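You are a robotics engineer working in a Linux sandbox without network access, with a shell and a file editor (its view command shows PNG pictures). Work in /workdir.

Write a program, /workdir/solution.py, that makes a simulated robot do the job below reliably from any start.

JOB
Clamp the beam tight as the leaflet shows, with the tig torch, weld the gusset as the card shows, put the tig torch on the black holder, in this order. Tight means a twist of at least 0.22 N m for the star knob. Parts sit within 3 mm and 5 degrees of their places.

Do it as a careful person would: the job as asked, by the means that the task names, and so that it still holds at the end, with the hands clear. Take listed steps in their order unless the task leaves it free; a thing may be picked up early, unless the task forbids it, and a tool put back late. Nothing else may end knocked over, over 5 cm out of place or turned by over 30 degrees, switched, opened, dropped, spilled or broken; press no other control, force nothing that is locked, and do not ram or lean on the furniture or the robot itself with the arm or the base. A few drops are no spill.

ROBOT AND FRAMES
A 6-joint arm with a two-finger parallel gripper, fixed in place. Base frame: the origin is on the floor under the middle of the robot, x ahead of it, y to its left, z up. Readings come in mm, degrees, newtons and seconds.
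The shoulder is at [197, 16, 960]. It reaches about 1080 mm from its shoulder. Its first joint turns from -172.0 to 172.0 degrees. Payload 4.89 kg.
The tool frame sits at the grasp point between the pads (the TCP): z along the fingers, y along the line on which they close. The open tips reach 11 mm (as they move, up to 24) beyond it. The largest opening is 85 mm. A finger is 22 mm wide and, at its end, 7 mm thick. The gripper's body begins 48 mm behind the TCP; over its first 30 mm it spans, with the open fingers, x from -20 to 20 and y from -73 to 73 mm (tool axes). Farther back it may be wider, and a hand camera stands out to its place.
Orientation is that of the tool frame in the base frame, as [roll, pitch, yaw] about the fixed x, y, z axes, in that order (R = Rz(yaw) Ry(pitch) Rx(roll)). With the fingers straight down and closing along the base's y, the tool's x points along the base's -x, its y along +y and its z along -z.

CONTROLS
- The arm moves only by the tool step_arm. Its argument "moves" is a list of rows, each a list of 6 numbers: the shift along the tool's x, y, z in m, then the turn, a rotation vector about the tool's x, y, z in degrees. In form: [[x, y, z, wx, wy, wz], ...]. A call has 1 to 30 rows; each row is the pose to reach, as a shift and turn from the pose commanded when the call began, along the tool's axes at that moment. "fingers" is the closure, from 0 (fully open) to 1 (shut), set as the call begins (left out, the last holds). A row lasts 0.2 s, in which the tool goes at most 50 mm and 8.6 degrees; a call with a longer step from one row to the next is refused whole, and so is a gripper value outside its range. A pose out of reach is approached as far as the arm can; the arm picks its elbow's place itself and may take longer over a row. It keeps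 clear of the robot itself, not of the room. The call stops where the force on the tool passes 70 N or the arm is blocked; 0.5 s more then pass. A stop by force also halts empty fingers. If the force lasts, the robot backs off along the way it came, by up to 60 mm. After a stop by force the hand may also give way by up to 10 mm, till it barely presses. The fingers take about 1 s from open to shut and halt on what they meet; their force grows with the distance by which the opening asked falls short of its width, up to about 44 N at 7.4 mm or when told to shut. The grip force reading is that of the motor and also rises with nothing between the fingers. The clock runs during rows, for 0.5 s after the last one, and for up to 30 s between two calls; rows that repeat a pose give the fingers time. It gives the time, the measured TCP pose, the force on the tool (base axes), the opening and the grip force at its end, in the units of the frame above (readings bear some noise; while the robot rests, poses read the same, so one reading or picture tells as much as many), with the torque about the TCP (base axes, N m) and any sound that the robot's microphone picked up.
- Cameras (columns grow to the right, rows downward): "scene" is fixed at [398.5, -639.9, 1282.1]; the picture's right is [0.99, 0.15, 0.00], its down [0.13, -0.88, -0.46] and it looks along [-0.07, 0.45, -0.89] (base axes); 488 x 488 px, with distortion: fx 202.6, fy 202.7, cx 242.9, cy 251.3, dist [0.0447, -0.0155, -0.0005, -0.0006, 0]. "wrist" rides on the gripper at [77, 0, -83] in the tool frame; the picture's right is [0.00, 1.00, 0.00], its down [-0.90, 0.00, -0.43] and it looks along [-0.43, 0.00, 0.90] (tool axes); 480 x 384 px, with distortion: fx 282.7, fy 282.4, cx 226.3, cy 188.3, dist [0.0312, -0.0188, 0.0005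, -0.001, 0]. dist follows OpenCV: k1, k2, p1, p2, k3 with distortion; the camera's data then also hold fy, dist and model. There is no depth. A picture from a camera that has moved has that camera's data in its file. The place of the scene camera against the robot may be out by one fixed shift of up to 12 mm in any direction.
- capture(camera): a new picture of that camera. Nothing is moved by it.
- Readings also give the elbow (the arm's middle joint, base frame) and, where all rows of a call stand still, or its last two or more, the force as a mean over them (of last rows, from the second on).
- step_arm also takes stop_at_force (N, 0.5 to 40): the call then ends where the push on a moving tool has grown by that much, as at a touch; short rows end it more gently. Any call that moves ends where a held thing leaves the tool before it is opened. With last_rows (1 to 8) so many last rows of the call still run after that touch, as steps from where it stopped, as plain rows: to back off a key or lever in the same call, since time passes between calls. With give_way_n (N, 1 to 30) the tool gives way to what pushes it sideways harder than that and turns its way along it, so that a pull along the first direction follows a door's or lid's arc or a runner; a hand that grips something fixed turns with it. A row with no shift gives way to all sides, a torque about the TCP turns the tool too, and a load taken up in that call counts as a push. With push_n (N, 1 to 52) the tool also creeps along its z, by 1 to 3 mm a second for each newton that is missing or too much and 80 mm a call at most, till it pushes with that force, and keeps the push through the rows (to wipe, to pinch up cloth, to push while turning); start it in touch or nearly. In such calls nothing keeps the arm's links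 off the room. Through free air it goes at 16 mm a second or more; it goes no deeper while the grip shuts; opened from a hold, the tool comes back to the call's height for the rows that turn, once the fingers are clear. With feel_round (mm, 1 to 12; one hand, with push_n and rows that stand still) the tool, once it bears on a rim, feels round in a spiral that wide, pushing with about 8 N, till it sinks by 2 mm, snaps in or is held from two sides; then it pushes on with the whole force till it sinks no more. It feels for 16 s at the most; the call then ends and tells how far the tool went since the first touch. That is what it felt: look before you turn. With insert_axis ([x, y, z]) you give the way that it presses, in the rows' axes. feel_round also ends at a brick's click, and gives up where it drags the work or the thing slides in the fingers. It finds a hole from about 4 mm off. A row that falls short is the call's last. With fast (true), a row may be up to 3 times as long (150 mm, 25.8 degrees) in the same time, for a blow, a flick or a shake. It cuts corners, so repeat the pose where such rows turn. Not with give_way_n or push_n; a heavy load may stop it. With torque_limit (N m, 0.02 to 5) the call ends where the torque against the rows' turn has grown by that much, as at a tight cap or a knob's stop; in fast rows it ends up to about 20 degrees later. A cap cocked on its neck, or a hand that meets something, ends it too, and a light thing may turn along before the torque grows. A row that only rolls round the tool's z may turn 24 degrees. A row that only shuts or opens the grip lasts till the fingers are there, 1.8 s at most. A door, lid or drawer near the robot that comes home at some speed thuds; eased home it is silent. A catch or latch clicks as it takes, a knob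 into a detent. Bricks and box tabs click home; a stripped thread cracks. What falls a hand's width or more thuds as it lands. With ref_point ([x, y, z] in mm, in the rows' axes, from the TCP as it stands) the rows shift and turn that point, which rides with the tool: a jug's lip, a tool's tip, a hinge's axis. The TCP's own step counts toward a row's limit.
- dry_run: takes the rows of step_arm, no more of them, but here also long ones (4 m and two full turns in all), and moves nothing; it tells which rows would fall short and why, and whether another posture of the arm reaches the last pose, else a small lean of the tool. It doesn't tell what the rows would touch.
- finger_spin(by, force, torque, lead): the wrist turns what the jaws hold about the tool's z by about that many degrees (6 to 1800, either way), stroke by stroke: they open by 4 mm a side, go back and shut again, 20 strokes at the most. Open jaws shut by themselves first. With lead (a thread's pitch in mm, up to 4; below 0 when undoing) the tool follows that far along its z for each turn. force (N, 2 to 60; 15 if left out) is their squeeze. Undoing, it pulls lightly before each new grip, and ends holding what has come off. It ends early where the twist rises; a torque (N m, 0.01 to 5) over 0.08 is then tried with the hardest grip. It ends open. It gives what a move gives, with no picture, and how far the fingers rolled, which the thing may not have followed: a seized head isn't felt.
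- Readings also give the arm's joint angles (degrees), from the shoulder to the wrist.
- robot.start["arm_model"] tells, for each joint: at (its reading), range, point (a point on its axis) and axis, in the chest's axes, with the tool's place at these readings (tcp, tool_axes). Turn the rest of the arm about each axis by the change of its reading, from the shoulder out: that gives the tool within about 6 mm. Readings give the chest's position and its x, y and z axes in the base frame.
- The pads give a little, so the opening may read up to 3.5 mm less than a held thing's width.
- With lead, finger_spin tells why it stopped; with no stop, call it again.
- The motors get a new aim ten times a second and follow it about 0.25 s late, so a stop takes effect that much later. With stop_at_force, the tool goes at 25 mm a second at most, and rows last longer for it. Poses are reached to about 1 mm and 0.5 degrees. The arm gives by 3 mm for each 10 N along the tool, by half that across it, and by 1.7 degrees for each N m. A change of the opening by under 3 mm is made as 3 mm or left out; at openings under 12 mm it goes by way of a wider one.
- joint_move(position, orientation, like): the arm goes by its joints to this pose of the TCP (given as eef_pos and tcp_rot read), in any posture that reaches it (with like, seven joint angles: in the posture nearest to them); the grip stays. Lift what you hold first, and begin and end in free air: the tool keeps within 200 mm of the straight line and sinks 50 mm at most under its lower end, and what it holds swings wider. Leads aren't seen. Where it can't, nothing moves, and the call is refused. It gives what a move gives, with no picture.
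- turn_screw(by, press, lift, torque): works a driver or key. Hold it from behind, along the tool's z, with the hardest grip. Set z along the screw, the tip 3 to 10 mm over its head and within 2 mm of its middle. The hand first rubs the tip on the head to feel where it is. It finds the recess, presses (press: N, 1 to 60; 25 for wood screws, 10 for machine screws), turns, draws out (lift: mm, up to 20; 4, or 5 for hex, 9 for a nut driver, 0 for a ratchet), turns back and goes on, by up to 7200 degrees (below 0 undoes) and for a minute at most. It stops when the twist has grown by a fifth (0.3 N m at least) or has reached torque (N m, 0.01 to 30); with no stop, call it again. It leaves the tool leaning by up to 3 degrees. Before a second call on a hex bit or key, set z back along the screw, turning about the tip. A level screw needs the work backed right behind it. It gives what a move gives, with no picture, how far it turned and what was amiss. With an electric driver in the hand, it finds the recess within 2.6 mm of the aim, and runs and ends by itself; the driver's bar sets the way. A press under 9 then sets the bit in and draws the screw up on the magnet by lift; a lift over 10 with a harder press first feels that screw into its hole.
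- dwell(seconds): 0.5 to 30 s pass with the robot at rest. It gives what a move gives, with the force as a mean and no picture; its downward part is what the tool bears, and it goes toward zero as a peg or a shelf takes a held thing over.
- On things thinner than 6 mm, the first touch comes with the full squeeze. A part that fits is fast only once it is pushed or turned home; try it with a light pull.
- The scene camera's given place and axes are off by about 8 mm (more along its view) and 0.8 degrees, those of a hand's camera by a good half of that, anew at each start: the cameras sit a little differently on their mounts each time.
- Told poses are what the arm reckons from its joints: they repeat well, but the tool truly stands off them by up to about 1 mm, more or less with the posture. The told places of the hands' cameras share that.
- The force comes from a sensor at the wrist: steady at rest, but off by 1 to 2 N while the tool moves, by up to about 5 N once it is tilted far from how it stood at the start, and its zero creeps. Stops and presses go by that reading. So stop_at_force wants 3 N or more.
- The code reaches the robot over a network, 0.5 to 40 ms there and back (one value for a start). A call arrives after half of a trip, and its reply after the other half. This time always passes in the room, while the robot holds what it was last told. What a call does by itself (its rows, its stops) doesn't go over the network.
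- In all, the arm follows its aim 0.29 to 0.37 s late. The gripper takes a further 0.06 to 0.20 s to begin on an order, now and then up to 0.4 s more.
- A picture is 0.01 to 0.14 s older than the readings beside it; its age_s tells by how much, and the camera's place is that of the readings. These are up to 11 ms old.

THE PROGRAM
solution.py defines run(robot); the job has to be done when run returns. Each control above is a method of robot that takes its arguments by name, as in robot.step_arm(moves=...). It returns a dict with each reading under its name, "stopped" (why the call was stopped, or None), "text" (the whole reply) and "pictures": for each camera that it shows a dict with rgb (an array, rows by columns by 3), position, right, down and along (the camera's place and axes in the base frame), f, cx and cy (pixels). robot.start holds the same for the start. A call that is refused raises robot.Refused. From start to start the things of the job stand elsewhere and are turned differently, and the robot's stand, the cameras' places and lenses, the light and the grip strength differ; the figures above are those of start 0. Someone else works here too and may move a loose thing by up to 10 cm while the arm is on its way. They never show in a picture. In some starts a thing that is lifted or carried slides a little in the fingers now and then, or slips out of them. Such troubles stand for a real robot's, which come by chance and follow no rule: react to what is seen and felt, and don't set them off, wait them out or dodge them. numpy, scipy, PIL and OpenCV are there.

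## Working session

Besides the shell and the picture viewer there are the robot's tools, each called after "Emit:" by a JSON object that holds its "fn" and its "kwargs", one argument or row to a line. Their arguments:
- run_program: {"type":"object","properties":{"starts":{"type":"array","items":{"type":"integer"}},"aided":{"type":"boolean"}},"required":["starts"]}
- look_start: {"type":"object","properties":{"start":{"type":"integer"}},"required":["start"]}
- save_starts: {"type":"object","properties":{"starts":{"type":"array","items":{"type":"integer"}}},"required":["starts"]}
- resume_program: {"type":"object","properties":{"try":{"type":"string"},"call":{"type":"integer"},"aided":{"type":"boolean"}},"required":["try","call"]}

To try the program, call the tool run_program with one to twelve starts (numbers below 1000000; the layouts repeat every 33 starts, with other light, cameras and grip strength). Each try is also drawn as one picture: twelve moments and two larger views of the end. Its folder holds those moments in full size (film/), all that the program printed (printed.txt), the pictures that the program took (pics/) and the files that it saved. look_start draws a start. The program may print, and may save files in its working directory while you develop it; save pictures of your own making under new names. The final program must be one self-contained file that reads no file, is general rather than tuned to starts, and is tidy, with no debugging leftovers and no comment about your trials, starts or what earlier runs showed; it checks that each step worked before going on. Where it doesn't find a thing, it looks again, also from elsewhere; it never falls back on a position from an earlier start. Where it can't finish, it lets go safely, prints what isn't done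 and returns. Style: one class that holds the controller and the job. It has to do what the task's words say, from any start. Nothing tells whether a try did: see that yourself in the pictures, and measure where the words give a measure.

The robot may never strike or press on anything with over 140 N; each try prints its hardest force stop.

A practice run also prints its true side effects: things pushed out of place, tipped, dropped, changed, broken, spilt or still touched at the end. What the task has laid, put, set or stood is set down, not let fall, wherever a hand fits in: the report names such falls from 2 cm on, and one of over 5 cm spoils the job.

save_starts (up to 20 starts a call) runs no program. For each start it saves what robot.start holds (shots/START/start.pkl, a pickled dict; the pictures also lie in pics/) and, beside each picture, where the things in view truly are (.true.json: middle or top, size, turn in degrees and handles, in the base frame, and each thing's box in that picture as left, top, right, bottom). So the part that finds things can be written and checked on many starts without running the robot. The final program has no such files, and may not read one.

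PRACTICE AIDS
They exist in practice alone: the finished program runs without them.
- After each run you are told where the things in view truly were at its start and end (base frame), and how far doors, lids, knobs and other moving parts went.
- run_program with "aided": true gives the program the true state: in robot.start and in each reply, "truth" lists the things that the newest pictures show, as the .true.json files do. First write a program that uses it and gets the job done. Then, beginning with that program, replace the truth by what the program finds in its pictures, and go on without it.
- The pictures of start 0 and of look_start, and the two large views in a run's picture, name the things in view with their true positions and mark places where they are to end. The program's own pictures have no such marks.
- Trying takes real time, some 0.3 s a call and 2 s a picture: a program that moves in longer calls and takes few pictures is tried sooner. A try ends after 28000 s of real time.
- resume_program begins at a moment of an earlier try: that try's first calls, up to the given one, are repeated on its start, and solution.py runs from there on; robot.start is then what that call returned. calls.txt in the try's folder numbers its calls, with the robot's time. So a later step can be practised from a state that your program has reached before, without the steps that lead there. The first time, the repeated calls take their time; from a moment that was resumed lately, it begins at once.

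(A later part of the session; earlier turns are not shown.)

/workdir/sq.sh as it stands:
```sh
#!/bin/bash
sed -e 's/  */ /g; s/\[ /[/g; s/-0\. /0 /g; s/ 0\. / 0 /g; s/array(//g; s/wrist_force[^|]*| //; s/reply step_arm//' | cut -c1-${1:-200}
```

Emit:
{"fn": "run_program", "kwargs": {
  "starts": [132,134,136,139,142,143,145,150,152,154,156,162],
  "aided": true
}}

```text
start 132: the program ran to its end; ended at 1505 s after 664 calls; force stops 0; side effects: none; picture: runs/030_start132/film.png
truly, at the start (base frame, mm): locating pin middle [668.0, -102.0, 762.0], turned -4.0 degrees; locating pin middle [505.0, 13.0, 762.0], turned 26.0 degrees; locating pin middle [411.0, 148.0, 762.0], turned 59.0 degrees; locating pin middle [488.0, 243.0, 762.0], turned 89.0 degrees; locating pin middle [563.0, 215.0, 762.0], turned -138.0 degrees; locating pin middle [363.0, -88.0, 762.0], turned 178.0 degrees; short square tube middle [359.0, -279.0, 752.0], turned -73.0 degrees; flat bar middle [451.0, -330.0, 752.0], turned 90.0 degrees; channel rib middle [374.0, -16.0, 752.0], turned 31.0 degrees; channel rib middle [663.0, -156.0, 752.0], turned -8.0 degrees; gusset middle [385.0, 74.0, 753.0], turned 178.0 degrees; clamp strap middle [321.0, -569.0, 746.0], turned 13.0 degrees; clamp strap middle [679.0, -597.0, 746.0], turned 160.0 degrees; star knob middle [490.0, -603.0, 752.0], turned 153.0 degrees; star knob middle [705.0, -298.0, 752.0], turned 80.0 degrees; tig torch middle [395.0, -547.0, 805.0], turned -90.0 degrees
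truly, at the end (base frame, mm): locating pin middle [501.0, -120.0, 767.0], turned 101.0 degrees; locating pin middle [523.0, -419.0, 767.0], turned -57.0 degrees; locating pin middle [501.0, -380.0, 767.0], turned -76.0 degrees; locating pin middle [523.0, -81.0, 767.0], turned -117.0 degrees; locating pin middle [602.0, -120.0, 767.0], turned 132.0 degrees; locating pin middle [602.0, -380.0, 767.0], turned 159.0 degrees; short square tube middle [523.0, -250.0, 770.0], turned -90.0 degrees; flat bar middle [590.0, -250.0, 770.0], turned 90.0 degrees; channel rib middle [561.0, -105.0, 770.0], turned -90.0 degrees; channel rib middle [560.0, -395.0, 770.0], turned 90.0 degrees; gusset middle [560.0, -251.0, 792.0], turned 90.0 degrees; clamp strap middle [560.0, -146.0, 789.0], turned 90.0 degrees; clamp strap middle [560.0, -356.0, 789.0], turned -90.0 degrees; star knob middle [560.0, -145.0, 808.0], turned -85.0 degrees; star knob middle [560.0, -355.0, 808.0], turned 95.0 degrees; tig torch middle [395.0, -547.0, 805.0], turned -90.0 degrees
The pin slipped out of the fingers.
The pin slipped out of the fingers.
The pin slipped out of the fingers.
The beam is clamped, the gusset is welded and the tig torch is on its holder.

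start 134: the program ran to its end; ended at 1284 s after 545 calls; force stops 0; side effects: none; picture: runs/030_start134/film.png
truly, at the start (base frame, mm): locating pin middle [634.0, -92.0, 762.0], turned -95.0 degrees; locating pin middle [745.0, 69.0, 762.0], turned 14.0 degrees; locating pin middle [768.0, 143.0, 762.0], turned -139.0 degrees; locating pin middle [532.0, 7.0, 762.0], turned 43.0 degrees; locating pin middle [867.0, -95.0, 762.0], turned 49.0 degrees; locating pin middle [652.0, -224.0, 749.0], turned -81.0 degrees; short square tube middle [578.0, -192.0, 752.0], turned -85.0 degrees; flat bar middle [625.0, -280.0, 756.0], turned -90.0 degrees; channel rib middle [674.0, 115.0, 752.0], turned -26.0 degrees; channel rib middle [678.0, -25.0, 752.0], turned 139.0 degrees; gusset middle [589.0, 118.0, 753.0], turned -104.0 degrees; clamp strap middle [672.0, -610.0, 746.0], turned -9.0 degrees; clamp strap middle [887.0, -300.0, 746.0], turned 26.0 degrees; star knob middle [541.0, -536.0, 752.0], turned -68.0 degrees; star knob middle [795.0, -644.0, 752.0], turned -167.0 degrees; tig torch middle [595.0, -597.0, 805.0], turned -90.0 degrees
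truly, at the end (base frame, mm): locating pin middle [722.0, -131.0, 767.0], turned -54.0 degrees; locating pin middle [701.0, -430.0, 767.0], turned -33.0 degrees; locating pin middle [802.0, -170.0, 767.0], turned 123.0 degrees; locating pin middle [723.0, -469.0, 767.0], turned -32.0 degrees; locating pin middle [802.0, -430.0, 767.0], turned -11.0 degrees; locating pin middle [701.0, -170.0, 767.0], turned -125.0 degrees; short square tube middle [722.0, -300.0, 770.0], turned -90.0 degrees; flat bar middle [789.0, -300.0, 770.0], turned -90.0 degrees; channel rib middle [760.0, -155.0, 770.0], turned 90.0 degrees; channel rib middle [760.0, -445.0, 770.0], turned 90.0 degrees; gusset middle [759.0, -300.0, 792.0], turned -90.0 degrees; clamp strap middle [759.0, -196.0, 789.0], turned 90.0 degrees; clamp strap middle [760.0, -405.0, 789.0], turned -90.0 degrees; star knob middle [760.0, -405.0, 807.0], turned -92.0 degrees; star knob middle [760.0, -195.0, 807.0], turned -172.0 degrees; tig torch middle [594.0, -597.0, 805.0], turned -90.0 degrees
The pin slipped out of the fingers.
The beam is clamped, the gusset is welded and the tig torch is on its holder.

start 136: the program ran to its end; ended at 828 s after 523 calls; force stops 0; side effects: none; picture: runs/030_start136/film.png
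truly, at the start (base frame, mm): locating pin middle [647.0, 32.0, 762.0], turned 162.0 degrees; locating pin middle [970.0, 160.0, 762.0], turned -153.0 degrees; locating pin middle [764.0, 111.0, 762.0], turned 4.0 degrees; locating pin middle [973.0, -20.0, 762.0], turned 41.0 degrees; locating pin middle [724.0, 54.0, 762.0], turned -156.0 degrees; short square tube middle [613.0, -266.0, 752.0], turned -96.0 degrees; flat bar middle [675.0, -230.0, 756.0], turned -90.0 degrees; channel rib middle [942.0, -283.0, 752.0], turned 179.0 degrees; channel rib middle [797.0, 214.0, 752.0], turned 54.0 degrees; gusset middle [640.0, -27.0, 753.0], turned 3.0 degrees; clamp strap middle [846.0, -654.0, 746.0], turned -144.0 degrees; clamp strap middle [700.0, -463.0, 746.0], turned 179.0 degrees; star knob middle [935.0, -564.0, 752.0], turned -14.0 degrees; star knob middle [790.0, -518.0, 752.0], turned -71.0 degrees; tig torch middle [645.0, -547.0, 805.0], turned -90.0 degrees; black holder top [645.0, -545.0, 760.0], turned 90.0 degrees
truly, at the end (base frame, mm): locating pin middle [929.0, 57.0, 748.0], turned -24.0 degrees; locating pin middle [852.0, -120.0, 767.0], turned 114.0 degrees; short square tube middle [613.0, -266.0, 752.0], turned -96.0 degrees; flat bar middle [675.0, -230.0, 756.0], turned -90.0 degrees; channel rib middle [942.0, -283.0, 752.0], turned 179.0 degrees; channel rib middle [797.0, 214.0, 752.0], turned 54.0 degrees; gusset middle [640.0, -27.0, 753.0], turned 3.0 degrees; leaflet middle [1140.0, 97.0, 873.0], turned -94.0 degrees; weld card middle [1096.0, -290.0, 851.0], turned -90.0 degrees
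The pin slipped out of the fingers.
The pin slipped out of the fingers.
Stopped because a pin isn't to be found. Not done: clamping the beam, welding the gusset, putting the tig torch on its holder.

start 139: the program ran to its end; ended at 705 s after 384 calls; force stops 0; side effects: none; picture: runs/030_start139/film.png
truly, at the start (base frame, mm): locating pin middle [776.0, 116.0, 762.0], turned -71.0 degrees; locating pin middle [363.0, -118.0, 762.0], turned -2.0 degrees; locating pin middle [707.0, 119.0, 762.0], turned -121.0 degrees; locating pin middle [615.0, 225.0, 762.0], turned -146.0 degrees; locating pin middle [707.0, 267.0, 762.0], turned 86.0 degrees; locating pin middle [762.0, -258.0, 762.0], turned -20.0 degrees; short square tube middle [418.0, -185.0, 752.0], turned -91.0 degrees; flat bar middle [567.0, 25.0, 752.0], turned -178.0 degrees; channel rib middle [371.0, 79.0, 752.0], turned 9.0 degrees; channel rib middle [507.0, 98.0, 752.0], turned -34.0 degrees; gusset middle [542.0, 247.0, 753.0], turned -51.0 degrees; clamp strap middle [532.0, -491.0, 746.0], turned -57.0 degrees; clamp strap middle [652.0, -501.0, 746.0], turned -102.0 degrees; star knob middle [706.0, -385.0, 752.0], turned 128.0 degrees; star knob middle [469.0, -354.0, 752.0], turned 179.0 degrees; tig torch middle [445.0, -497.0, 805.0], turned -90.0 degrees
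truly, at the end (base frame, mm): locating pin middle [652.0, -329.0, 767.0], turned -93.0 degrees; short square tube middle [573.0, -200.0, 770.0], turned -90.0 degrees; flat bar middle [774.0, -264.0, 747.0], turned 92.0 degrees; channel rib middle [371.0, 79.0, 752.0], turned 9.0 degrees; channel rib middle [507.0, 98.0, 752.0], turned -34.0 degrees; gusset middle [542.0, 247.0, 753.0], turned -51.0 degrees; clamp strap middle [532.0, -491.0, 746.0], turned -57.0 degrees; clamp strap middle [652.0, -501.0, 746.0], turned -102.0 degrees; star knob middle [469.0, -354.0, 752.0], turned 179.0 degrees; tig torch middle [445.0, -497.0, 805.0], turned -90.0 degrees; black holder top [445.0, -495.0, 760.0], turned 90.0 degrees; weld card middle [896.0, -240.0, 851.0], turned -90.0 degrees; tig torch lead middle [721.0, -705.0, 754.0]
The pin slipped out of the fingers.
The pin slipped out of the fingers.
Stopped because no flat bar can be taken. Not done: clamping the beam, welding the gusset, putting the tig torch on its holder.

start 142: the program ran to its end; ended at 1435 s after 632 calls; force stops 0; side effects: none; picture: runs/030_start142/film.png
truly, at the start (base frame, mm): locating pin middle [386.0, 855.0, 762.0], turned -14.0 degrees; locating pin middle [275.0, 844.0, 762.0], turned -50.0 degrees; locating pin middle [395.0, 653.0, 748.0], turned -174.0 degrees; locating pin middle [282.0, 522.0, 762.0], turned -120.0 degrees; locating pin middle [305.0, 604.0, 762.0], turned 164.0 degrees; locating pin middle [532.0, 658.0, 762.0], turned 79.0 degrees; short square tube middle [403.0, 378.0, 752.0], turned -38.0 degrees; flat bar middle [463.0, 421.0, 756.0], turned -45.0 degrees; channel rib middle [335.0, 653.0, 752.0], turned -47.0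 degrees; channel rib middle [249.0, 571.0, 752.0], turned -109.0 degrees; gusset middle [219.0, 659.0, 753.0], turned -138.0 degrees; clamp strap middle [763.0, 345.0, 746.0], turned 137.0 degrees; clamp strap middle [748.0, 228.0, 746.0], turned -156.0 degrees; star knob middle [827.0, 320.0, 752.0], turned 158.0 degrees; star knob middle [795.0, 433.0, 752.0], turned 28.0 degrees; tig torch middle [666.0, 175.0, 805.0], turned -45.0 degrees
truly, at the end (base frame, mm): locating pin middle [623.0, 368.0, 767.0], turned -43.0 degrees; locating pin middle [665.0, 356.0, 767.0], turned -126.0 degrees; locating pin middle [439.0, 553.0, 767.0], turned -48.0 degrees; locating pin middle [427.0, 595.0, 767.0], turned -78.0 degrees; locating pin middle [511.0, 623.0, 767.0], turned 67.0 degrees; locating pin middle [695.0, 440.0, 767.0], turned 139.0 degrees; short square tube middle [546.0, 475.0, 770.0], turned -45.0 degrees; flat bar middle [593.0, 523.0, 770.0], turned -45.0 degrees; channel rib middle [675.0, 400.0, 770.0], turned 135.0 degrees; channel rib middle [470.0, 604.0, 770.0], turned 135.0 degrees; gusset middle [573.0, 501.0, 792.0], turned 135.0 degrees; clamp strap middle [647.0, 428.0, 789.0], turned 135.0 degrees; clamp strap middle [498.0, 575.0, 789.0], turned -45.0 degrees; star knob middle [499.0, 576.0, 808.0], turned 135.0 degrees; star knob middle [647.0, 428.0, 807.0], turned 9.0 degrees; tig torch middle [667.0, 175.0, 805.0], turned -45.0 degrees
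The pin slipped out of the fingers.
The pin slipped out of the fingers.
The pin slipped out of the fingers.
The star knob slipped out of the fingers.
The beam is clamped, the gusset is welded and the tig torch is on its holder.

start 143: the program ran to its end; ended at 1819 s after 798 calls; force stops 0; side effects: none; picture: runs/030_start143/film.png
truly, at the start (base frame, mm): locating pin middle [647.0, 140.0, 762.0], turned 170.0 degrees; locating pin middle [827.0, 293.0, 762.0], turned 71.0 degrees; locating pin middle [853.0, 83.0, 762.0], turned -62.0 degrees; locating pin middle [626.0, -32.0, 762.0], turned 17.0 degrees; locating pin middle [724.0, 154.0, 762.0], turned 84.0 degrees; locating pin middle [853.0, -74.0, 748.0], turned 89.0 degrees; short square tube middle [548.0, -202.0, 752.0], turned -90.0 degrees; flat bar middle [713.0, 18.0, 752.0], turned 177.0 degrees; channel rib middle [928.0, 73.0, 752.0], turned 84.0 degrees; channel rib middle [660.0, 84.0, 752.0], turned 72.0 degrees; gusset middle [603.0, 254.0, 753.0], turned -24.0 degrees; clamp strap middle [925.0, -363.0, 746.0], turned -175.0 degrees; clamp strap middle [698.0, -441.0, 746.0], turned -89.0 degrees; star knob middle [818.0, -458.0, 752.0], turned 177.0 degrees; star knob middle [885.0, -531.0, 752.0], turned -31.0 degrees; tig torch middle [595.0, -497.0, 805.0], turned -90.0 degrees
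truly, at the end (base frame, mm): locating pin middle [701.0, -329.0, 767.0], turned 65.0 degrees; locating pin middle [722.0, -30.0, 767.0], turned -33.0 degrees; locating pin middle [723.0, -369.0, 767.0], turned -46.0 degrees; locating pin middle [802.0, -69.0, 767.0], turned -7.0 degrees; locating pin middle [701.0, -70.0, 767.0], turned -49.0 degrees; short square tube middle [722.0, -200.0, 770.0], turned -90.0 degrees; flat bar middle [789.0, -199.0, 770.0], turned 90.0 degrees; channel rib middle [928.0, 73.0, 752.0], turned 84.0 degrees; channel rib middle [660.0, 84.0, 752.0], turned 72.0 degrees; gusset middle [603.0, 254.0, 753.0], turned -24.0 degrees; clamp strap middle [925.0, -363.0, 746.0], turned -175.0 degrees; clamp strap middle [698.0, -441.0, 746.0], turned -89.0 degrees; star knob middle [818.0, -458.0, 752.0], turned 177.0 degrees; star knob middle [885.0, -531.0, 752.0], turned -31.0 degrees; tig torch middle [595.0, -497.0, 805.0], turned -90.0 degrees; black holder top [595.0, -495.0, 760.0], turned 90.0 degrees
Stopped because a rib isn't to be found. Not done: clamping the beam, welding the gusset, putting the tig torch on its holder.

start 145: the program ran to its end; ended at 1573 s after 742 calls; force stops 0; side effects: none; picture: runs/030_start145/film.png
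truly, at the start (base frame, mm): locating pin middle [683.0, -367.0, 762.0], turned 84.0 degrees; locating pin middle [808.0, -316.0, 762.0], turned 169.0 degrees; locating pin middle [674.0, -627.0, 762.0], turned -45.0 degrees; locating pin middle [710.0, -259.0, 762.0], turned 162.0 degrees; locating pin middle [831.0, -352.0, 748.0], turned 137.0 degrees; short square tube middle [315.0, -516.0, 752.0], turned 42.0 degrees; flat bar middle [403.0, -561.0, 754.0], turned -122.0 degrees; channel rib middle [630.0, -213.0, 752.0], turned 9.0 degrees; channel rib middle [668.0, -299.0, 752.0], turned 159.0 degrees; gusset middle [587.0, -368.0, 753.0], turned 122.0 degrees; clamp strap middle [302.0, -800.0, 746.0], turned 51.0 degrees; clamp strap middle [388.0, -868.0, 746.0], turned -61.0 degrees; star knob middle [564.0, -779.0, 752.0], turned 166.0 degrees; tig torch middle [175.0, -737.0, 805.0], turned -135.0 degrees; black holder top [177.0, -735.0, 760.0], turned 45.0 degrees
truly, at the end (base frame, mm): locating pin middle [355.0, -736.0, 767.0], turned 7.0 degrees; locating pin middle [595.0, -497.0, 767.0], turned 148.0 degrees; locating pin middle [439.0, -765.0, 767.0], turned 16.0 degrees; locating pin middle [623.0, -581.0, 767.0], turned -149.0 degrees; locating pin middle [368.0, -693.0, 767.0], turned 49.0 degrees; locating pin middle [552.0, -509.0, 767.0], turned 168.0 degrees; short square tube middle [475.0, -616.0, 770.0], turned 45.0 degrees; flat bar middle [522.0, -664.0, 770.0], turned -135.0 degrees; channel rib middle [604.0, -541.0, 770.0], turned -135.0 degrees; channel rib middle [399.0, -745.0, 770.0], turned 45.0 degrees; gusset middle [502.0, -644.0, 792.0], turned 45.0 degrees; clamp strap middle [427.0, -718.0, 789.0], turned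 45.0 degrees; clamp strap middle [575.0, -569.0, 789.0], turned 45.0 degrees; star knob middle [576.0, -569.0, 807.0], turned 36.0 degrees; star knob middle [428.0, -718.0, 807.0], turned 159.0 degrees; tig torch middle [173.0, -739.0, 805.0], turned -135.0 degrees
The pin slipped out of the fingers.
The pin slipped out of the fingers.
The flat bar slipped out of the fingers.
The beam is clamped, the gusset is welded and the tig torch is on its holder.

start 150: the program ran to its end; ended at 1218 s after 495 calls; force stops 1, the hardest at 71 N; side effects: none; picture: runs/030_start150/film.png
truly, at the start (base frame, mm): locating pin middle [362.0, 716.0, 762.0], turned -143.0 degrees; locating pin middle [96.0, 675.0, 762.0], turned -69.0 degrees; locating pin middle [117.0, 425.0, 762.0], turned -77.0 degrees; locating pin middle [215.0, 579.0, 762.0], turned 31.0 degrees; locating pin middle [292.0, 702.0, 762.0], turned 84.0 degrees; locating pin middle [166.0, 533.0, 762.0], turned 41.0 degrees; short square tube middle [393.0, 207.0, 752.0], turned -44.0 degrees; flat bar middle [454.0, 266.0, 752.0], turned -45.0 degrees; channel rib middle [411.0, 645.0, 752.0], turned -91.0 degrees; channel rib middle [165.0, 675.0, 752.0], turned -166.0 degrees; gusset middle [230.0, 482.0, 753.0], turned 19.0 degrees; clamp strap middle [637.0, 105.0, 746.0], turned -156.0 degrees; clamp strap middle [877.0, 248.0, 746.0], turned 30.0 degrees; star knob middle [690.0, 188.0, 752.0], turned -107.0 degrees; star knob middle [745.0, 124.0, 752.0], turned 28.0 degrees; tig torch middle [596.0, 34.0, 805.0], turned -45.0 degrees
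truly, at the end (base frame, mm): locating pin middle [624.0, 298.0, 767.0], turned -136.0 degrees; locating pin middle [368.0, 411.0, 767.0], turned 170.0 degrees; locating pin middle [594.0, 214.0, 767.0], turned -144.0 degrees; locating pin middle [440.0, 483.0, 767.0], turned -67.0 degrees; locating pin middle [356.0, 453.0, 767.0], turned 77.0 degrees; locating pin middle [552.0, 227.0, 767.0], turned -72.0 degrees; short square tube middle [476.0, 334.0, 770.0], turned -45.0 degrees; flat bar middle [524.0, 381.0, 770.0], turned -45.0 degrees; channel rib middle [605.0, 259.0, 770.0], turned 135.0 degrees; channel rib middle [401.0, 464.0, 770.0], turned -45.0 degrees; gusset middle [502.0, 361.0, 792.0], turned -45.0 degrees; clamp strap middle [577.0, 287.0, 789.0], turned 135.0 degrees; clamp strap middle [429.0, 435.0, 789.0], turned 135.0 degrees; star knob middle [576.0, 286.0, 807.0], turned -103.0 degrees; star knob middle [428.0, 435.0, 807.0], turned 75.0 degrees; tig torch middle [596.0, 35.0, 805.0], turned -45.0 degrees
The pin slipped out of the fingers.
The beam is clamped, the gusset is welded and the tig torch is on its holder.

start 152: the program ran to its end; ended at 1040 s after 422 calls; force stops 0; side effects: none; picture: runs/030_start152/film.png
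truly, at the start (base frame, mm): locating pin middle [609.0, 16.0, 762.0], turned 65.0 degrees; locating pin middle [482.0, 126.0, 762.0], turned -37.0 degrees; locating pin middle [616.0, 66.0, 762.0], turned 110.0 degrees; locating pin middle [574.0, 246.0, 762.0], turned 127.0 degrees; locating pin middle [848.0, -202.0, 762.0], turned 33.0 degrees; locating pin middle [602.0, -176.0, 749.0], turned -94.0 degrees; short square tube middle [507.0, -177.0, 752.0], turned -94.0 degrees; flat bar middle [575.0, -180.0, 756.0], turned -90.0 degrees; channel rib middle [762.0, 257.0, 752.0], turned -151.0 degrees; channel rib middle [643.0, 157.0, 752.0], turned 50.0 degrees; gusset middle [555.0, 127.0, 753.0], turned -85.0 degrees; clamp strap middle [526.0, -376.0, 746.0], turned -95.0 degrees; clamp strap middle [750.0, -584.0, 746.0], turned 32.0 degrees; star knob middle [677.0, -473.0, 752.0], turned 83.0 degrees; star knob middle [636.0, -559.0, 752.0], turned -77.0 degrees; tig torch middle [545.0, -497.0, 805.0], turned -90.0 degrees
truly, at the end (base frame, mm): locating pin middle [673.0, -369.0, 767.0], turned 13.0 degrees; locating pin middle [651.0, -330.0, 767.0], turned -141.0 degrees; locating pin middle [752.0, -70.0, 767.0], turned 15.0 degrees; locating pin middle [673.0, -31.0, 767.0], turned 22.0 degrees; locating pin middle [753.0, -330.0, 767.0], turned -27.0 degrees; locating pin middle [651.0, -70.0, 767.0], turned 147.0 degrees; short square tube middle [673.0, -200.0, 770.0], turned -90.0 degrees; flat bar middle [739.0, -200.0, 770.0], turned -90.0 degrees; channel rib middle [710.0, -55.0, 770.0], turned 90.0 degrees; channel rib middle [711.0, -345.0, 770.0], turned -90.0 degrees; gusset middle [710.0, -200.0, 792.0], turned -90.0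 degrees; clamp strap middle [710.0, -306.0, 789.0], turned -90.0 degrees; clamp strap middle [710.0, -95.0, 789.0], turned -90.0 degrees; star knob middle [710.0, -305.0, 808.0], turned 154.0 degrees; star knob middle [710.0, -95.0, 807.0], turned -48.0 degrees; tig torch middle [546.0, -498.0, 805.0], turned -90.0 degrees
The rib slipped out of the fingers.
The beam is clamped, the gusset is welded and the tig torch is on its holder.

start 154: the program ran to its end; ended at 1149 s after 435 calls; force stops 0; side effects: none; picture: runs/030_start154/film.png
truly, at the start (base frame, mm): locating pin middle [904.0, 200.0, 762.0], turned -160.0 degrees; locating pin middle [928.0, 115.0, 762.0], turned -72.0 degrees; locating pin middle [942.0, 355.0, 762.0], turned -8.0 degrees; locating pin middle [641.0, 329.0, 762.0], turned -172.0 degrees; locating pin middle [714.0, 322.0, 762.0], turned 170.0 degrees; locating pin middle [731.0, 370.0, 762.0], turned 160.0 degrees; short square tube middle [618.0, -70.0, 752.0], turned -92.0 degrees; flat bar middle [675.0, -80.0, 756.0], turned -90.0 degrees; channel rib middle [950.0, 31.0, 752.0], turned -40.0 degrees; channel rib middle [739.0, 233.0, 752.0], turned -176.0 degrees; gusset middle [657.0, 178.0, 753.0], turned 23.0 degrees; clamp strap middle [900.0, -416.0, 746.0], turned -25.0 degrees; clamp strap middle [699.0, -366.0, 746.0], turned -3.0 degrees; star knob middle [756.0, -360.0, 752.0], turned 27.0 degrees; star knob middle [829.0, -448.0, 752.0], turned -71.0 degrees; tig torch middle [645.0, -397.0, 805.0], turned -90.0 degrees
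truly, at the end (base frame, mm): locating pin middle [852.0, 31.0, 767.0], turned -175.0 degrees; locating pin middle [852.0, -229.0, 767.0], turned -88.0 degrees; locating pin middle [751.0, 30.0, 767.0], turned -16.0 degrees; locating pin middle [751.0, -230.0, 767.0], turned 75.0 degrees; locating pin middle [773.0, -269.0, 767.0], turned 95.0 degrees; locating pin middle [773.0, 69.0, 767.0], turned 46.0 degrees; short square tube middle [773.0, -100.0, 770.0], turned -90.0 degrees; flat bar middle [840.0, -100.0, 770.0], turned -90.0 degrees; channel rib middle [812.0, -244.0, 770.0], turned 90.0 degrees; channel rib middle [811.0, 45.0, 770.0], turned 90.0 degrees; gusset middle [810.0, -100.0, 792.0], turned 90.0 degrees; clamp strap middle [811.0, -205.0, 789.0], turned 90.0 degrees; clamp strap middle [811.0, 5.0, 789.0], turned 90.0 degrees; star knob middle [810.0, -205.0, 808.0], turned 94.0 degrees; star knob middle [810.0, 5.0, 808.0], turned 94.0 degrees; tig torch middle [646.0, -397.0, 805.0], turned -90.0 degrees
The beam is clamped, the gusset is welded and the tig torch is on its holder.

start 156: the program ran to its end; ended at 1234 s after 507 calls; force stops 0; side effects: none; picture: runs/030_start156/film.png
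truly, at the start (base frame, mm): locating pin middle [706.0, -444.0, 762.0], turned -97.0 degrees; locating pin middle [553.0, -521.0, 748.0], turned -132.0 degrees; locating pin middle [603.0, -438.0, 762.0], turned 10.0 degrees; locating pin middle [666.0, -480.0, 762.0], turned -38.0 degrees; locating pin middle [580.0, -514.0, 762.0], turned -147.0 degrees; locating pin middle [687.0, -184.0, 762.0], turned -21.0 degrees; short square tube middle [314.0, -323.0, 752.0], turned -133.0 degrees; flat bar middle [350.0, -392.0, 756.0], turned -135.0 degrees; channel rib middle [835.0, -296.0, 752.0], turned -105.0 degrees; channel rib middle [647.0, -390.0, 752.0], turned 32.0 degrees; gusset middle [575.0, -137.0, 753.0], turned 117.0 degrees; clamp strap middle [137.0, -681.0, 746.0], turned -67.0 degrees; clamp strap middle [223.0, -820.0, 746.0], turned 9.0 degrees; star knob middle [493.0, -670.0, 752.0], turned 161.0 degrees; star knob middle [350.0, -756.0, 752.0], turned 154.0 degrees; tig torch middle [104.0, -596.0, 805.0], turned -135.0 degrees
truly, at the end (base frame, mm): locating pin middle [298.0, -553.0, 767.0], turned -127.0 degrees; locating pin middle [482.0, -368.0, 767.0], turned -145.0 degrees; locating pin middle [553.0, -440.0, 767.0], turned 25.0 degrees; locating pin middle [285.0, -595.0, 767.0], turned -83.0 degrees; locating pin middle [369.0, -624.0, 767.0], turned -162.0 degrees; locating pin middle [524.0, -356.0, 767.0], turned -134.0 degrees; short square tube middle [405.0, -476.0, 770.0], turned -135.0 degrees; flat bar middle [452.0, -523.0, 770.0], turned -135.0 degrees; channel rib middle [329.0, -605.0, 770.0], turned -135.0 degrees; channel rib middle [535.0, -401.0, 770.0], turned -135.0 degrees; gusset middle [431.0,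 -502.0, 792.0], turned 45.0 degrees; clamp strap middle [505.0, -428.0, 789.0], turned 45.0 degrees; clamp strap middle [356.0, -577.0, 789.0], turned 45.0 degrees; star knob middle [357.0, -576.0, 807.0], turned 101.0 degrees; star knob middle [506.0, -428.0, 807.0], turned 159.0 degrees; tig torch middle [105.0, -596.0, 805.0], turned -135.0 degrees
The gusset slipped out of the fingers.
The beam is clamped, the gusset is welded and the tig torch is on its holder.

start 162: the program ran to its end; ended at 1123 s after 445 calls; force stops 0; side effects: none; picture: runs/030_start162/film.png
truly, at the start (base frame, mm): locating pin middle [873.0, -39.0, 762.0], turned 42.0 degrees; locating pin middle [929.0, 100.0, 762.0], turned 73.0 degrees; locating pin middle [689.0, 18.0, 762.0], turned -38.0 degrees; locating pin middle [703.0, 108.0, 762.0], turned 98.0 degrees; locating pin middle [640.0, -46.0, 762.0], turned 114.0 degrees; locating pin middle [904.0, 188.0, 748.0], turned -46.0 degrees; short square tube middle [604.0, -240.0, 752.0], turned -82.0 degrees; flat bar middle [675.0, -230.0, 756.0], turned -90.0 degrees; channel rib middle [834.0, 213.0, 752.0], turned 88.0 degrees; channel rib middle [928.0, 43.0, 752.0], turned -160.0 degrees; gusset middle [630.0, 76.0, 753.0], turned -82.0 degrees; clamp strap middle [752.0, -524.0, 746.0], turned -110.0 degrees; clamp strap middle [880.0, -616.0, 746.0], turned -65.0 degrees; star knob middle [592.0, -476.0, 752.0], turned 150.0 degrees; star knob middle [891.0, -515.0, 752.0], turned -92.0 degrees; tig torch middle [645.0, -547.0, 805.0], turned -90.0 degrees
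truly, at the end (base frame, mm): locating pin middle [852.0, -379.0, 767.0], turned -19.0 degrees; locating pin middle [772.0, -81.0, 767.0], turned -32.0 degrees; locating pin middle [852.0, -119.0, 767.0], turned -127.0 degrees; locating pin middle [751.0, -380.0, 767.0], turned -7.0 degrees; locating pin middle [773.0, -418.0, 767.0], turned 32.0 degrees; locating pin middle [751.0, -120.0, 767.0], turned 154.0 degrees; short square tube middle [772.0, -250.0, 770.0], turned -90.0 degrees; flat bar middle [839.0, -250.0, 770.0], turned -90.0 degrees; channel rib middle [811.0, -104.0, 770.0], turned 90.0 degrees; channel rib middle [809.0, -394.0, 770.0], turned 90.0 degrees; gusset middle [809.0, -249.0, 792.0], turned -90.0 degrees; clamp strap middle [810.0, -355.0, 789.0], turned -90.0 degrees; clamp strap middle [811.0, -144.0, 789.0], turned -90.0 degrees; star knob middle [810.0, -355.0, 807.0], turned 146.0 degrees; star knob middle [810.0, -145.0, 807.0], turned -98.0 degrees; tig torch middle [645.0, -547.0, 805.0], turned -90.0 degrees
The beam is clamped, the gusset is welded and the tig torch is on its holder.
```

```bash
cd /workdir; cat rep.sh; grep -v "^\[[0-9]* t=[0-9]*\]  \." runs/030_start136/dev.txt | cut -c1-260 | tail -70
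```

```text
#!/bin/bash
# unusual lines of a dev log
python3 - "$@" <<'P' | ./sq.sh ${W:-210}
import sys,re
for f in sys.argv[1:]:
    print('##',f)
    for l in open(f'runs/{f}/dev.txt'):
        l=l.rstrip()
        nums=lambda s:[float(x) for x in re.findall(r'-?\d+\.?\d*',s)]
        show=False
        if re.search(r'\]  \. ',l) or '=====' in l or ' cal ' in l: continue
        if 'survey' in l: show=True
        elif '] plan' in l: show='PARK' in l or 'PUSH' in l or float(re.search(r' c([\d.]+)',l)[1])>2.5
        elif '] locate' in l: show='WIDE' in l
        elif 'hover' in l or '  sits' in l:
            d=nums(l[l.index(' d['):]); show=max(map(abs,d[:3]))>1.6 or max(map(abs,d[3:6]))>2.5 or d[6]<0.42
        elif 'grasped' in l or ' held ' in l and 'thing left' not in l:
            t=nums(l[l.index('true'):])if 'true' in l else [0]*5
            show='CHANGED' in l or (max(map(abs,t[:3]))>2.2+('w 22' in l) or abs(t[3]-t[4])>2.5)
        elif ' take ' in l: show='False' in l
        elif 'felt at' in l: show=False
        elif ' lower ' in l:
            d=nums(l[l.index('lower'):]); show='False' in l or (abs(d[2])>1.6 and not 5<d[2]<8) or max(abs(d[0]),abs(d[1]))>1.6
        elif 'reply' in l: show=not('rolled' in l and ('stopped' not in l or 'rose to the torque' in l) and 'heard' not in l or 'sank and bears' in l)
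        elif 'seam' in l:
            d=nums(l[l.index('seam'):]); l=l[:l.index('seam')]+f'seam {min(d)}..{max(d)}'; show=True
        elif 'TIGHT' in l: show='False' in l or abs(float(l.split()[-1]))>2.5
        else: show=True
        if show: print(l)
P
[122 t=180]   held [0. 0. 0. 0. 0. 0.] w 16.1 true [-0.7 -0.7 -0.9] tilt 0/0 
[124 t=184]    felt at [-1.4  0.2  5.1] F [-0.9 -0.8  0. ] T [10. -2. -1.]
[124 t=184]   lower True [-0.1 -1.3  1.1  0.1 -0.1  0.2]
[127 t=187]   sits pin d[-0.2  1.1  0.   0.   0.   0. ] sup 0.83 col 0.61 seen 34
[127 t=187] ===== pin [ -50.5 -130. ]
[127 t=187] plan  pin [-37.9 360.6 -18.    7.6   0. ] c0.2 lean 0/0 skew 0 open 30/24 0s
[130 t=192]   hover pin d[ 0.  -0.6  0.   0.   0.  -0. ] sup 0.59 col 0.56 seen 55
[134 t=197]   grasped sup 0.77 n 23 w 16.1 true [-0.9 -0.9 -1.7] tilt 1/0
[135 t=198]   take True 16.1 hold dev [-0.2  0.   0.5 -0.   0.   0. ]
[137 t=204]   held [ 0.  0.  0. -0.  0.  0.] w 16.1 true [-1.1 -0.1 -1.6] tilt 1/0 
[139 t=209]    felt at [-0.8  0.1  4.9] F [-0.6 -0.5  0.9] T [ 3. -3.  0.]
[139 t=209]   lower True [-0.6 -1.   0.9 -0.5  0.2 -0.2]
[142 t=212]   sits pin d[-0.3  0.6  0.   0.   0.   0. ] sup 0.75 col 0.68 seen 45
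[142 t=212] ===== pin [-29.2 169. ]
[142 t=212] plan  pin [168.3 410.1 -18.    7.6   0. ] c0.3 lean 10/10 skew 0 open 30/24 0s
[145 t=217]   hover pin d[ 0.  -0.1  0.   0.   0.  -0. ] sup 0.71 col 0.54 seen 58
[149 t=222]   grasped sup 0.78 n 22 w 16.1 true [ 0.6  0.1 -1.8] tilt 0/0
[150 t=223]   take True 16.1 hold dev [ 0.2  0.  -0.8  0.  -0.   0. ]
[151 t=223]    reply step_arm eef_pos: [920.6, 47.9, 836.0] | tcp_rot: [179.9, 10.0, 139.3] | wrist_force: [-0.1, -0.7, -0.1] | width: 0.0 | stopped in row 7: the held thing left the tool; the commanded pose is now the measured one
[161 t=241] locate pin [120.9 295.8 -16.8   4.3   0.1] -> WIDE upset [array([ 119.7,  286.7,   -4.1, -106.1,  103. ])] 22s d[-0.1 -1.2 -0.2 -3.6  0.   0. ] sup 0.17 col 0.27 seen 289
[161 t=241] plan PARK [-142.4  351.8  -10.    -4.6   90. ] pin [ 91.9 195.1 -10.   -4.6  90. ] c0.0 lean 0/0 skew 0 open 30/24 3s
[169 t=258] locate pin [ 91.9 195.1 -10.   -4.6  90. ] -> m1  [array([ 91.6, 194.8, -10. ,  -4.2,  90. ])] 20s d[-0.1  0.  -0.   0.1  0.3 -0.9] sup 0.35 col 0.39 seen 283
[169 t=258] plan PARK [-142.4  351.6  -10.    -4.2   90. ] pin [ 91.6 194.8 -10.   -4.2  90. ] c0.0 lean 0/0 skew 0 open 30/24 2s
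[172 t=263]   hover pin d[ 0.  -0.1  0.  -0.2  0.   0. ] sup 0.63 col 0.79 seen 78
[176 t=267]   grasped sup 0.81 n 27 w 15.7 true [ 0.1 -0.4 -1.2] tilt 90/90
[177 t=269]   take True 15.7 hold dev [-0.3  0.   0.2  0.   0.  -0. ]
[179 t=273]   held [-0. -0.  0.  0.  0. -0.] w 15.7 true [ 0.2 -0.5 -1.5] tilt 90/90 
[181 t=277]    felt at [0.8 0.4 4.2] F [-0.1 -0.2  0.4] T [ 4. -2.  0.]
[181 t=277]   lower True [-0.1  0.4  0.8  0.  -0.2 -0.2]
[192 t=296] locate pin [-142.4  351.6  -10.    -4.2   90. ] -> m1  [array([-141.6,  352. ,  -10. ,   -4.3,   90. ])] 20s d[ 0.2  0.1 -0.2  0.2 -0.3 -0.2] sup 0.30 col 0.60 seen 253
[192 t=296] plan  pin [-141.6  352.   -10.    -4.3   90. ] c6.6 lean 50/40 skew 0 open 30/24 1s
[195 t=300]   hover pin d[ 0.   0.2 -0.2  0.1  0.  -0. ] sup 0.69 col 0.82 seen 70
[199 t=305]   grasped sup 0.87 n 21 w 15.7 true [ 0.8 -0.2 -0.8] tilt 90/90
[200 t=307]   take True 15.7 hold dev [ 0.5 -0.   0.1 -0.  -0.  -0. ]
[201 t=307]    reply step_arm eef_pos: [755.6, -76.4, 810.7] | tcp_rot: [179.9, 40.3, 165.2] | wrist_force: [-1.2, -1.1, -0.1] | width: 0.0 | stopped in row 28: the held thing left the tool; the commanded pose is now the measured one
[211 t=330] locate pin [-29.2 169.  -17.8 -14.7   0.3] -> WIDE upset [array([-29.3, 169.1, -12.7,   0. ,   0. ])] 21s d[ 0.3 -0.5  0.8 -2.   0.   0. ] sup 0.15 col 0.00 seen 49
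[211 t=330] plan  pin [-29.3 169.1 -12.7   0.    0. ] c0.2 lean 0/0 skew 0 open 30/24 0s
[219 t=346] locate pin [-29.3 169.1 -12.7   0.    0. ] -> m1 upset [array([-29.3, 169.1, -12.9,   7.6,   0. ])] 22s d[-1.9 -0.1  1.3 -3.2  1.6 -0.1] sup 0.22 col 0.00 seen 65
[219 t=346] plan  pin [-29.3 169.1 -12.9   7.6   0. ] c0.3 lean 0/0 skew 0 open 30/24 0s
[222 t=354]   hover pin d[-0.2 -0.3  0.   0.   0.  -0. ] sup 0.64 col 0.44 seen 45
[226 t=358]   grasped sup 0.83 n 25 w 16.1 true [-0.  -0.5 -1.6] tilt 0/0
[227 t=360]   take True 16.1 hold dev [-0.2 -0.  -0.2 -0.   0.   0. ]
[229 t=361]   held [ 0. -0.  0. -0.  0.  0.] w 16.1 true [-0.6 -0.5 -1.3] tilt 0/0 
[231 t=366]    felt at [-0.6 -0.   5.3] F [-0.1 -1.   0.8] T [11.  3.  1.]
[231 t=366]   lower True [-0.5  0.1  1.3  0.1 -0.1 -0. ]
[234 t=369]   sits pin d[0.4 0.5 0.  0.  0.  0. ] sup 0.71 col 0.43 seen 36
[234 t=369] ===== pin [-50.5 130. ]
[234 t=369] plan PARK [-126.2  328.4  -10.    73.9   90. ] pin [ 119.7  286.7   -4.1 -106.1  103. ] c0.9 lean 8/6 skew 0 open 25/24 2s
[251 t=398] locate pin [ 119.7  286.7   -4.1 -106.1  103. ] -> WIDE upset [array([ 58.2, 198.1,  12.4,   0. ,   0. ])] 48s d[-1.6 -1.4 -0.3 -3.4  2.6 -0.1] sup 0.25 col 0.48 seen 249
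[251 t=398] plan  pin [ 58.2 198.1  12.4   0.    0. ] c0.2 lean 0/0 skew 0 open 30/24 0s
[267 t=426] locate pin [ 58.2 198.1  12.4   0.    0. ] -> WIDE upset [array([ 137.4,  328.1,  -10. , -114.7,   90. ])] 49s d[ 0.2  1.5 -0.8  1.8  0.9  0. ] sup 0.24 col 0.76 seen 178
[267 t=426] plan  pin [ 137.4  328.1  -10.  -114.7   90. ] c9.2 lean 40/50 skew 0 open 21/24 4s
[283 t=456] locate pin [ 137.4  328.1  -10.  -114.7   90. ] -> WIDE upset [] 55s d[-1.5  1.5 -0.1  4.8  5.4 -0.1] sup 0.22 col 0.57 seen 245
[325 t=507] survey missing [] [('pin', array([ 132.8,  327.1,  -15.4, -114.4,   69. ]))] 82
[325 t=507] plan  pin [ 132.8  327.1  -15.4 -114.4   69. ] c6.0 lean 40/29 skew 0 open 21/24 2s
[341 t=540] locate pin [ 132.8  327.1  -15.4 -114.4   69. ] -> WIDE upset [] 40s d[ 1.3  1.5 -1.4  3.9  5.5 -0.8] sup 0.24 col 0.45 seen 241
[383 t=591] survey missing [] [('pin', array([ 133.5,  330.3,  -14.5, -115. ,   66.8]))] 76
[383 t=591] plan  pin [ 133.5  330.3  -14.5 -115.    66.8] c4.8 lean 30/37 skew 0 open 30/24 5s
[399 t=624] locate pin [ 133.5  330.3  -14.5 -115.    66.8] -> WIDE upset [] 39s d[ 0.7  1.   0.6  1.3  0.  -0. ] sup 0.17 col 0.27 seen 356
[441 t=677] survey missing [] [('pin', array([120.7, 285.1, -10. ,  73.5,  90. ]))] 79
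[441 t=677] plan PARK [-126.4  328.4  -10.    73.5   90. ] pin [120.7 285.1 -10.   73.5  90. ] c0.3 lean 0/0 skew 0 open 30/24 3s
[457 t=709] locate pin [120.7 285.1 -10.   73.5  90. ] -> WIDE upset [array([ 60.6, 198.6,   0. ,   7.6,   0. ])] 35s d[-0.9 -0.1  0.3 -0.6  1.2  0.2] sup 0.29 col 0.98 seen 90
[457 t=709] plan  pin [ 60.6 198.6   0.    7.6   0. ] c0.2 lean 0/0 skew 0 open 30/24 0s
[473 t=737] locate pin [ 60.6 198.6   0.    7.6   0. ] -> WIDE upset [array([ 138.1,  328.3,  -11.5, -117.6,   83.2])] 34s d[ 0.  -0.1 -0.5  1.3  2.2 -0.3] sup 0.37 col 0.00 seen 46
[473 t=737] plan  pin [ 138.1  328.3  -11.5 -117.6   83.2] c7.7 lean 40/43 skew 0 open 21/24 2s
[489 t=766] locate pin [ 138.1  328.3  -11.5 -117.6   83.2] -> WIDE upset [array([ 62.7, 198.2,  -0. ,   7.6,   0. ])] 35s d[-0.9 -0.  -1.  -2.8  4.1 -0. ] sup 0.19 col 0.76 seen 109
[489 t=766] plan  pin [ 62.7 198.2  -0.    7.6   0. ] c0.2 lean 0/0 skew 0 open 30/24 0s
[505 t=793] locate pin [ 62.7 198.2  -0.    7.6   0. ] -> WIDE upset [array([ 138. ,  328.3,  -11.5, -117.5,   83.1])] 37s d[-0.9  1.2  0.   1.2 -0.7  0.2] sup 0.41 col 0.73 seen 118
[505 t=793] plan  pin [ 138.   328.3  -11.5 -117.5   83.1] c7.7 lean 40/43 skew 0 open 21/24 2s
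[521 t=822] locate pin [ 138.   328.3  -11.5 -117.5   83.1] -> WIDE upset [] 34s d[ 1.1  0.6  0.3  1.   0.  -0. ] sup 0.18 col 0.27 seen 356
```

```bash
cd /workdir && awk '/===== flat bar/{p=1} p' runs/030_start139/dev.txt | cut -c1-260 | head -70; echo; grep -E "survey|=====" runs/030_start143/dev.txt | cut -c1-260 | tail -20
```

```text
[250 t=424] ===== flat bar [37.5  0. ]
[250 t=424] plan  flat bar [-90.9 223.9 -18.2  91.6   1.7] c0.4 lean 2/0 skew 0 open 22/16 0s
[259 t=441] locate flat bar [-90.9 223.9 -18.2  91.6   1.7] -> m1  [array([-89.4, 223.6, -18.1,  91.6,   0.7])] 23s d[-0.  -0.  -0.  -0.   0.1 -0. ] sup 0.61 col 0.62 seen 735
[259 t=441] plan  flat bar [-89.4 223.6 -18.1  91.6   0.7] c0.7 lean 1/0 skew 0 open 22/16 0s
[262 t=447]   hover flat bar d[-0.3  0.   0.  -0.  -0.  -0.1] sup 0.67 col 0.77 seen 143
[266 t=452]   grasped nomarks w 8.0 
[267 t=454]   take True 8.0 hold dev [-0.   0.  -0.1 -0.  -0.   0. ]
[269 t=458]   held [ 0.  0. -0. -0. -0.  0.] w 8.0  
[271 t=464]    felt at [ 0.  -0.2 10.9] F [-0.9 -0.4 -2.8] T [ -7. -15.   3.]
[272 t=465]    felt at [ 0.1  0.2 10.9] F [-1.1 -0.4 -2.5] T [  4. -15.   4.]
[272 t=465]   lower False [ 0.  -0.3  6.9 -0.7  0.2  0. ]
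[274 t=467]   held [ 0.  0. -0. -0. -0.  0.] w 8.0  
[276 t=473]    felt at [-0.3 -0.1 11. ] F [-0.6  0.4 -2.1] T [ -8. -11.   6.]
[277 t=474]    felt at [-0.1 -0.1 11. ] F [-0.9  0.4 -2.2] T [ -7. -12.   2.]
[277 t=474]   lower False [-0.4 -0.5  7.  -0.7 -0.   0.1]
[279 t=475]   held [ 0.  0. -0. -0. -0.  0.] w 8.0  
[281 t=481]    felt at [-0.3 -0.3 11.1] F [-1.1  0.2 -2.9] T [ -8. -11.  -1.]
[282 t=483]    felt at [ 0.   0.2 11.1] F [-1.5 -0.3 -2.5] T [ 31. -13.   4.]
[282 t=483]   lower False [-0.2 -0.4  7.1 -0.7 -0.2 -0. ]
[284 t=484]   held [ 0.  0. -0. -0. -0.  0.] w 8.0  
[286 t=488]    felt at [ 1.  -0.1 22.3] F [ 3.4 -0.8 -6.4] T [ 26. -25. -13.]
[287 t=490]    felt at [-0.2 -0.4 18.1] F [ 0.8 -0.2 -3.9] T [ 19. -19.   3.]
[288 t=492]    felt at [ 0.3  0.4 14.9] F [-0.2 -0.9 -2.9] T [ -0. -19.   5.]
[289 t=494]    felt at [ 0.1  0.1 11.1] F [-0.9  0.3 -1.4] T [-21. -16.  -4.]
[290 t=495]    felt at [-0.1  0.1 11.2] F [-0.7 -0.5 -2.2] T [ 28. -17.   1.]
[290 t=495]   lower False [ 1.4 -0.8  7.2 -1.9 -0.6  0.1]
[292 t=496]   held [ 0.  0. -0. -0. -0.  0.] w 8.0  
[294 t=502]    felt at [ 0.2 -0.4 11.2] F [-0.8  0.4 -3.3] T [ -1. -11.   4.]
[295 t=503]    felt at [ 0.1  0.1 11.2] F [-1.9 -0.5 -1. ] T [ 36. -14.   7.]
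[295 t=503]   lower False [ 0.4 -0.9  7.2 -1.3 -0.1 -0.1]
[297 t=505]   held [ 0.  0. -0. -0. -0.  0.] w 8.0  
[299 t=511]    felt at [ 0.3 -0.5 10.9] F [-1.4  0.1 -2.8] T [ -1. -16.   2.]
[300 t=512]    felt at [ 0.1  0.1 10.9] F [-1.7 -0.1 -2.8] T [  2. -19.  -2.]
[300 t=512]   lower False [ 0.4 -0.9  6.9 -1.1  0.1 -0.3]
[302 t=514]   held [ 0.  0. -0. -0. -0.  0.] w 8.0  
[304 t=519]    felt at [ 0.1  0.5 10.8] F [-1.3 -0.4 -2.4] T [  4. -15.   0.]
[305 t=521]    felt at [ 0.   0.  10.8] F [-1.3 -0.4 -2.7] T [ -3. -16.   3.]
[305 t=521]   lower False [ 0.1 -0.1  6.8 -1.1 -0.   0.1]
[307 t=522]   held [ 0.  0. -0. -0. -0.  0.] w 8.0  
[309 t=528]    felt at [-0.1 -0.3 10.7] F [-1.6 -0.2 -1.9] T [-16. -17.  -2.]
[310 t=529]    felt at [ 0.1  0.1 10.7] F [-1.2  0.2 -1.9] T [ -5. -14.  -1.]
[310 t=529]   lower False [ 0.  -0.7  6.7 -1.1  0.  -0.1]
[312 t=531]   held [ 0.  0. -0. -0. -0.  0.] w 8.0  
[314 t=535]    felt at [ 1.   0.1 23.5] F [-1.   0.  -4.1] T [ 27. -19.  -2.]
[315 t=536]    felt at [ 0.5 -0.1 22.3] F [ 2.2  0.9 -4.8] T [ 29. -22.  -6.]
[316 t=538]    felt at [ 0.1 -0.  20.5] F [ 0.7  0.1 -4. ] T [29. -8.  3.]
[317 t=539]    felt at [-0.  -0.1 18.9] F [-0.2 -0.3 -4.2] T [ 24. -10.   2.]
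[318 t=540]    felt at [ 0.   0.1 17.4] F [-0.6  0.3 -3.1] T [ 10. -11.   1.]
[318 t=540]   lower False [ 1.8 -0.7 13.4 -1.2 -0.5  0.1]
[320 t=542]   held [ 0.  0. -0. -0. -0.  0.] w 8.0  
[322 t=546]    felt at [ 0.1  0.  25.1] F [-0.4 -0.5 -2.2] T [30. -4.  1.]
[323 t=547]    felt at [-0.1  0.2 25.1] F [-0.8 -0.6 -2. ] T [ 39. -13.   0.]
[323 t=547]   lower False [ 0.2  0.  21.1 -0.4 -0.3  0.1]
[325 t=548]   held [ 0.  0. -0. -0. -0.  0.] w 8.0  
[327 t=552]    felt at [ 0.8  0.3 23.5] F [ 1.5  0.3 -2.5] T [ 26. -20.  10.]
[328 t=554]    felt at [ 0.6 -0.4 22.9] F [ 1.5 -0.  -1.7] T [ 15. -17.   9.]
[328 t=554]   lower False [ 1.5 -0.2 18.9 -0.2 -0.2  0.2]
[330 t=555]   held [ 0.  0. -0. -0. -0.  0.] w 8.0  
[332 t=560]    felt at [ 0.7 -0.5 11.3] F [-1.4  0.5  0.5] T [-33. -17.   0.]
[333 t=562]    felt at [ 0.   0.  11.3] F [-1.3  0.5  0.3] T [-28. -20.   0.]
[333 t=562]   lower False [ 0.7 -0.5  7.3 -0.1  0.  -0. ]
[335 t=563]   held [ 0.  0. -0. -0. -0.  0.] w 8.0  
[337 t=569]    felt at [ 0.3  0.1 11.3] F [-1.4 -0.4 -2.9] T [ 22. -17.   1.]
[338 t=570]    felt at [ 0.   0.1 11.3] F [-1.6 -0.1 -2.1] T [ 33. -17.   4.]
[338 t=570]   lower False [ 0.3  0.1  7.3 -0.1  0.  -0.1]
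[340 t=572]   held [ 0.  0. -0. -0. -0.  0.] w 8.0  
[342 t=574]   held [ 0.  0. -0. -0. -0.  0.] w 8.0  
[344 t=578]    felt at [ 0.4 -0.4  8.3] F [-1.  -0.7 -2.6] T [ 35. -17.   5.]
[344 t=578]   lower True [ 0.4 -0.3  4.3  0.1  0.   0.1]
[346 t=581] plan  flat bar [150.  -10.  -18.   -0.1   0. ] c0.3 lean 0/0 skew 0 open 22/16 0s

[114 t=158] survey missing ['rib'] [('pin', array([ 78.7, 126.8, -10. ,  -1.6,  90. ]))] 203
[114 t=158] ===== pin [  50.5 -130. ]
[129 t=187] ===== pin [ -29.2 -169. ]
[144 t=212] ===== pin [ 50.5 130. ]
[159 t=236] ===== pin [ -50.5 -130. ]
[174 t=260] ===== pin [-29.2 169. ]
[189 t=285] ===== pin [-50.5 130. ]
[237 t=370] ===== square tube [-29.   0.]
[261 t=415] ===== flat bar [37.5  0. ]
[285 t=461] ===== rib [   8.5 -145. ]
[376 t=568] survey missing ['rib'] [] 188
[546 t=1021] survey missing ['rib'] [] 154
[716 t=1446] survey missing ['rib'] [] 188
```

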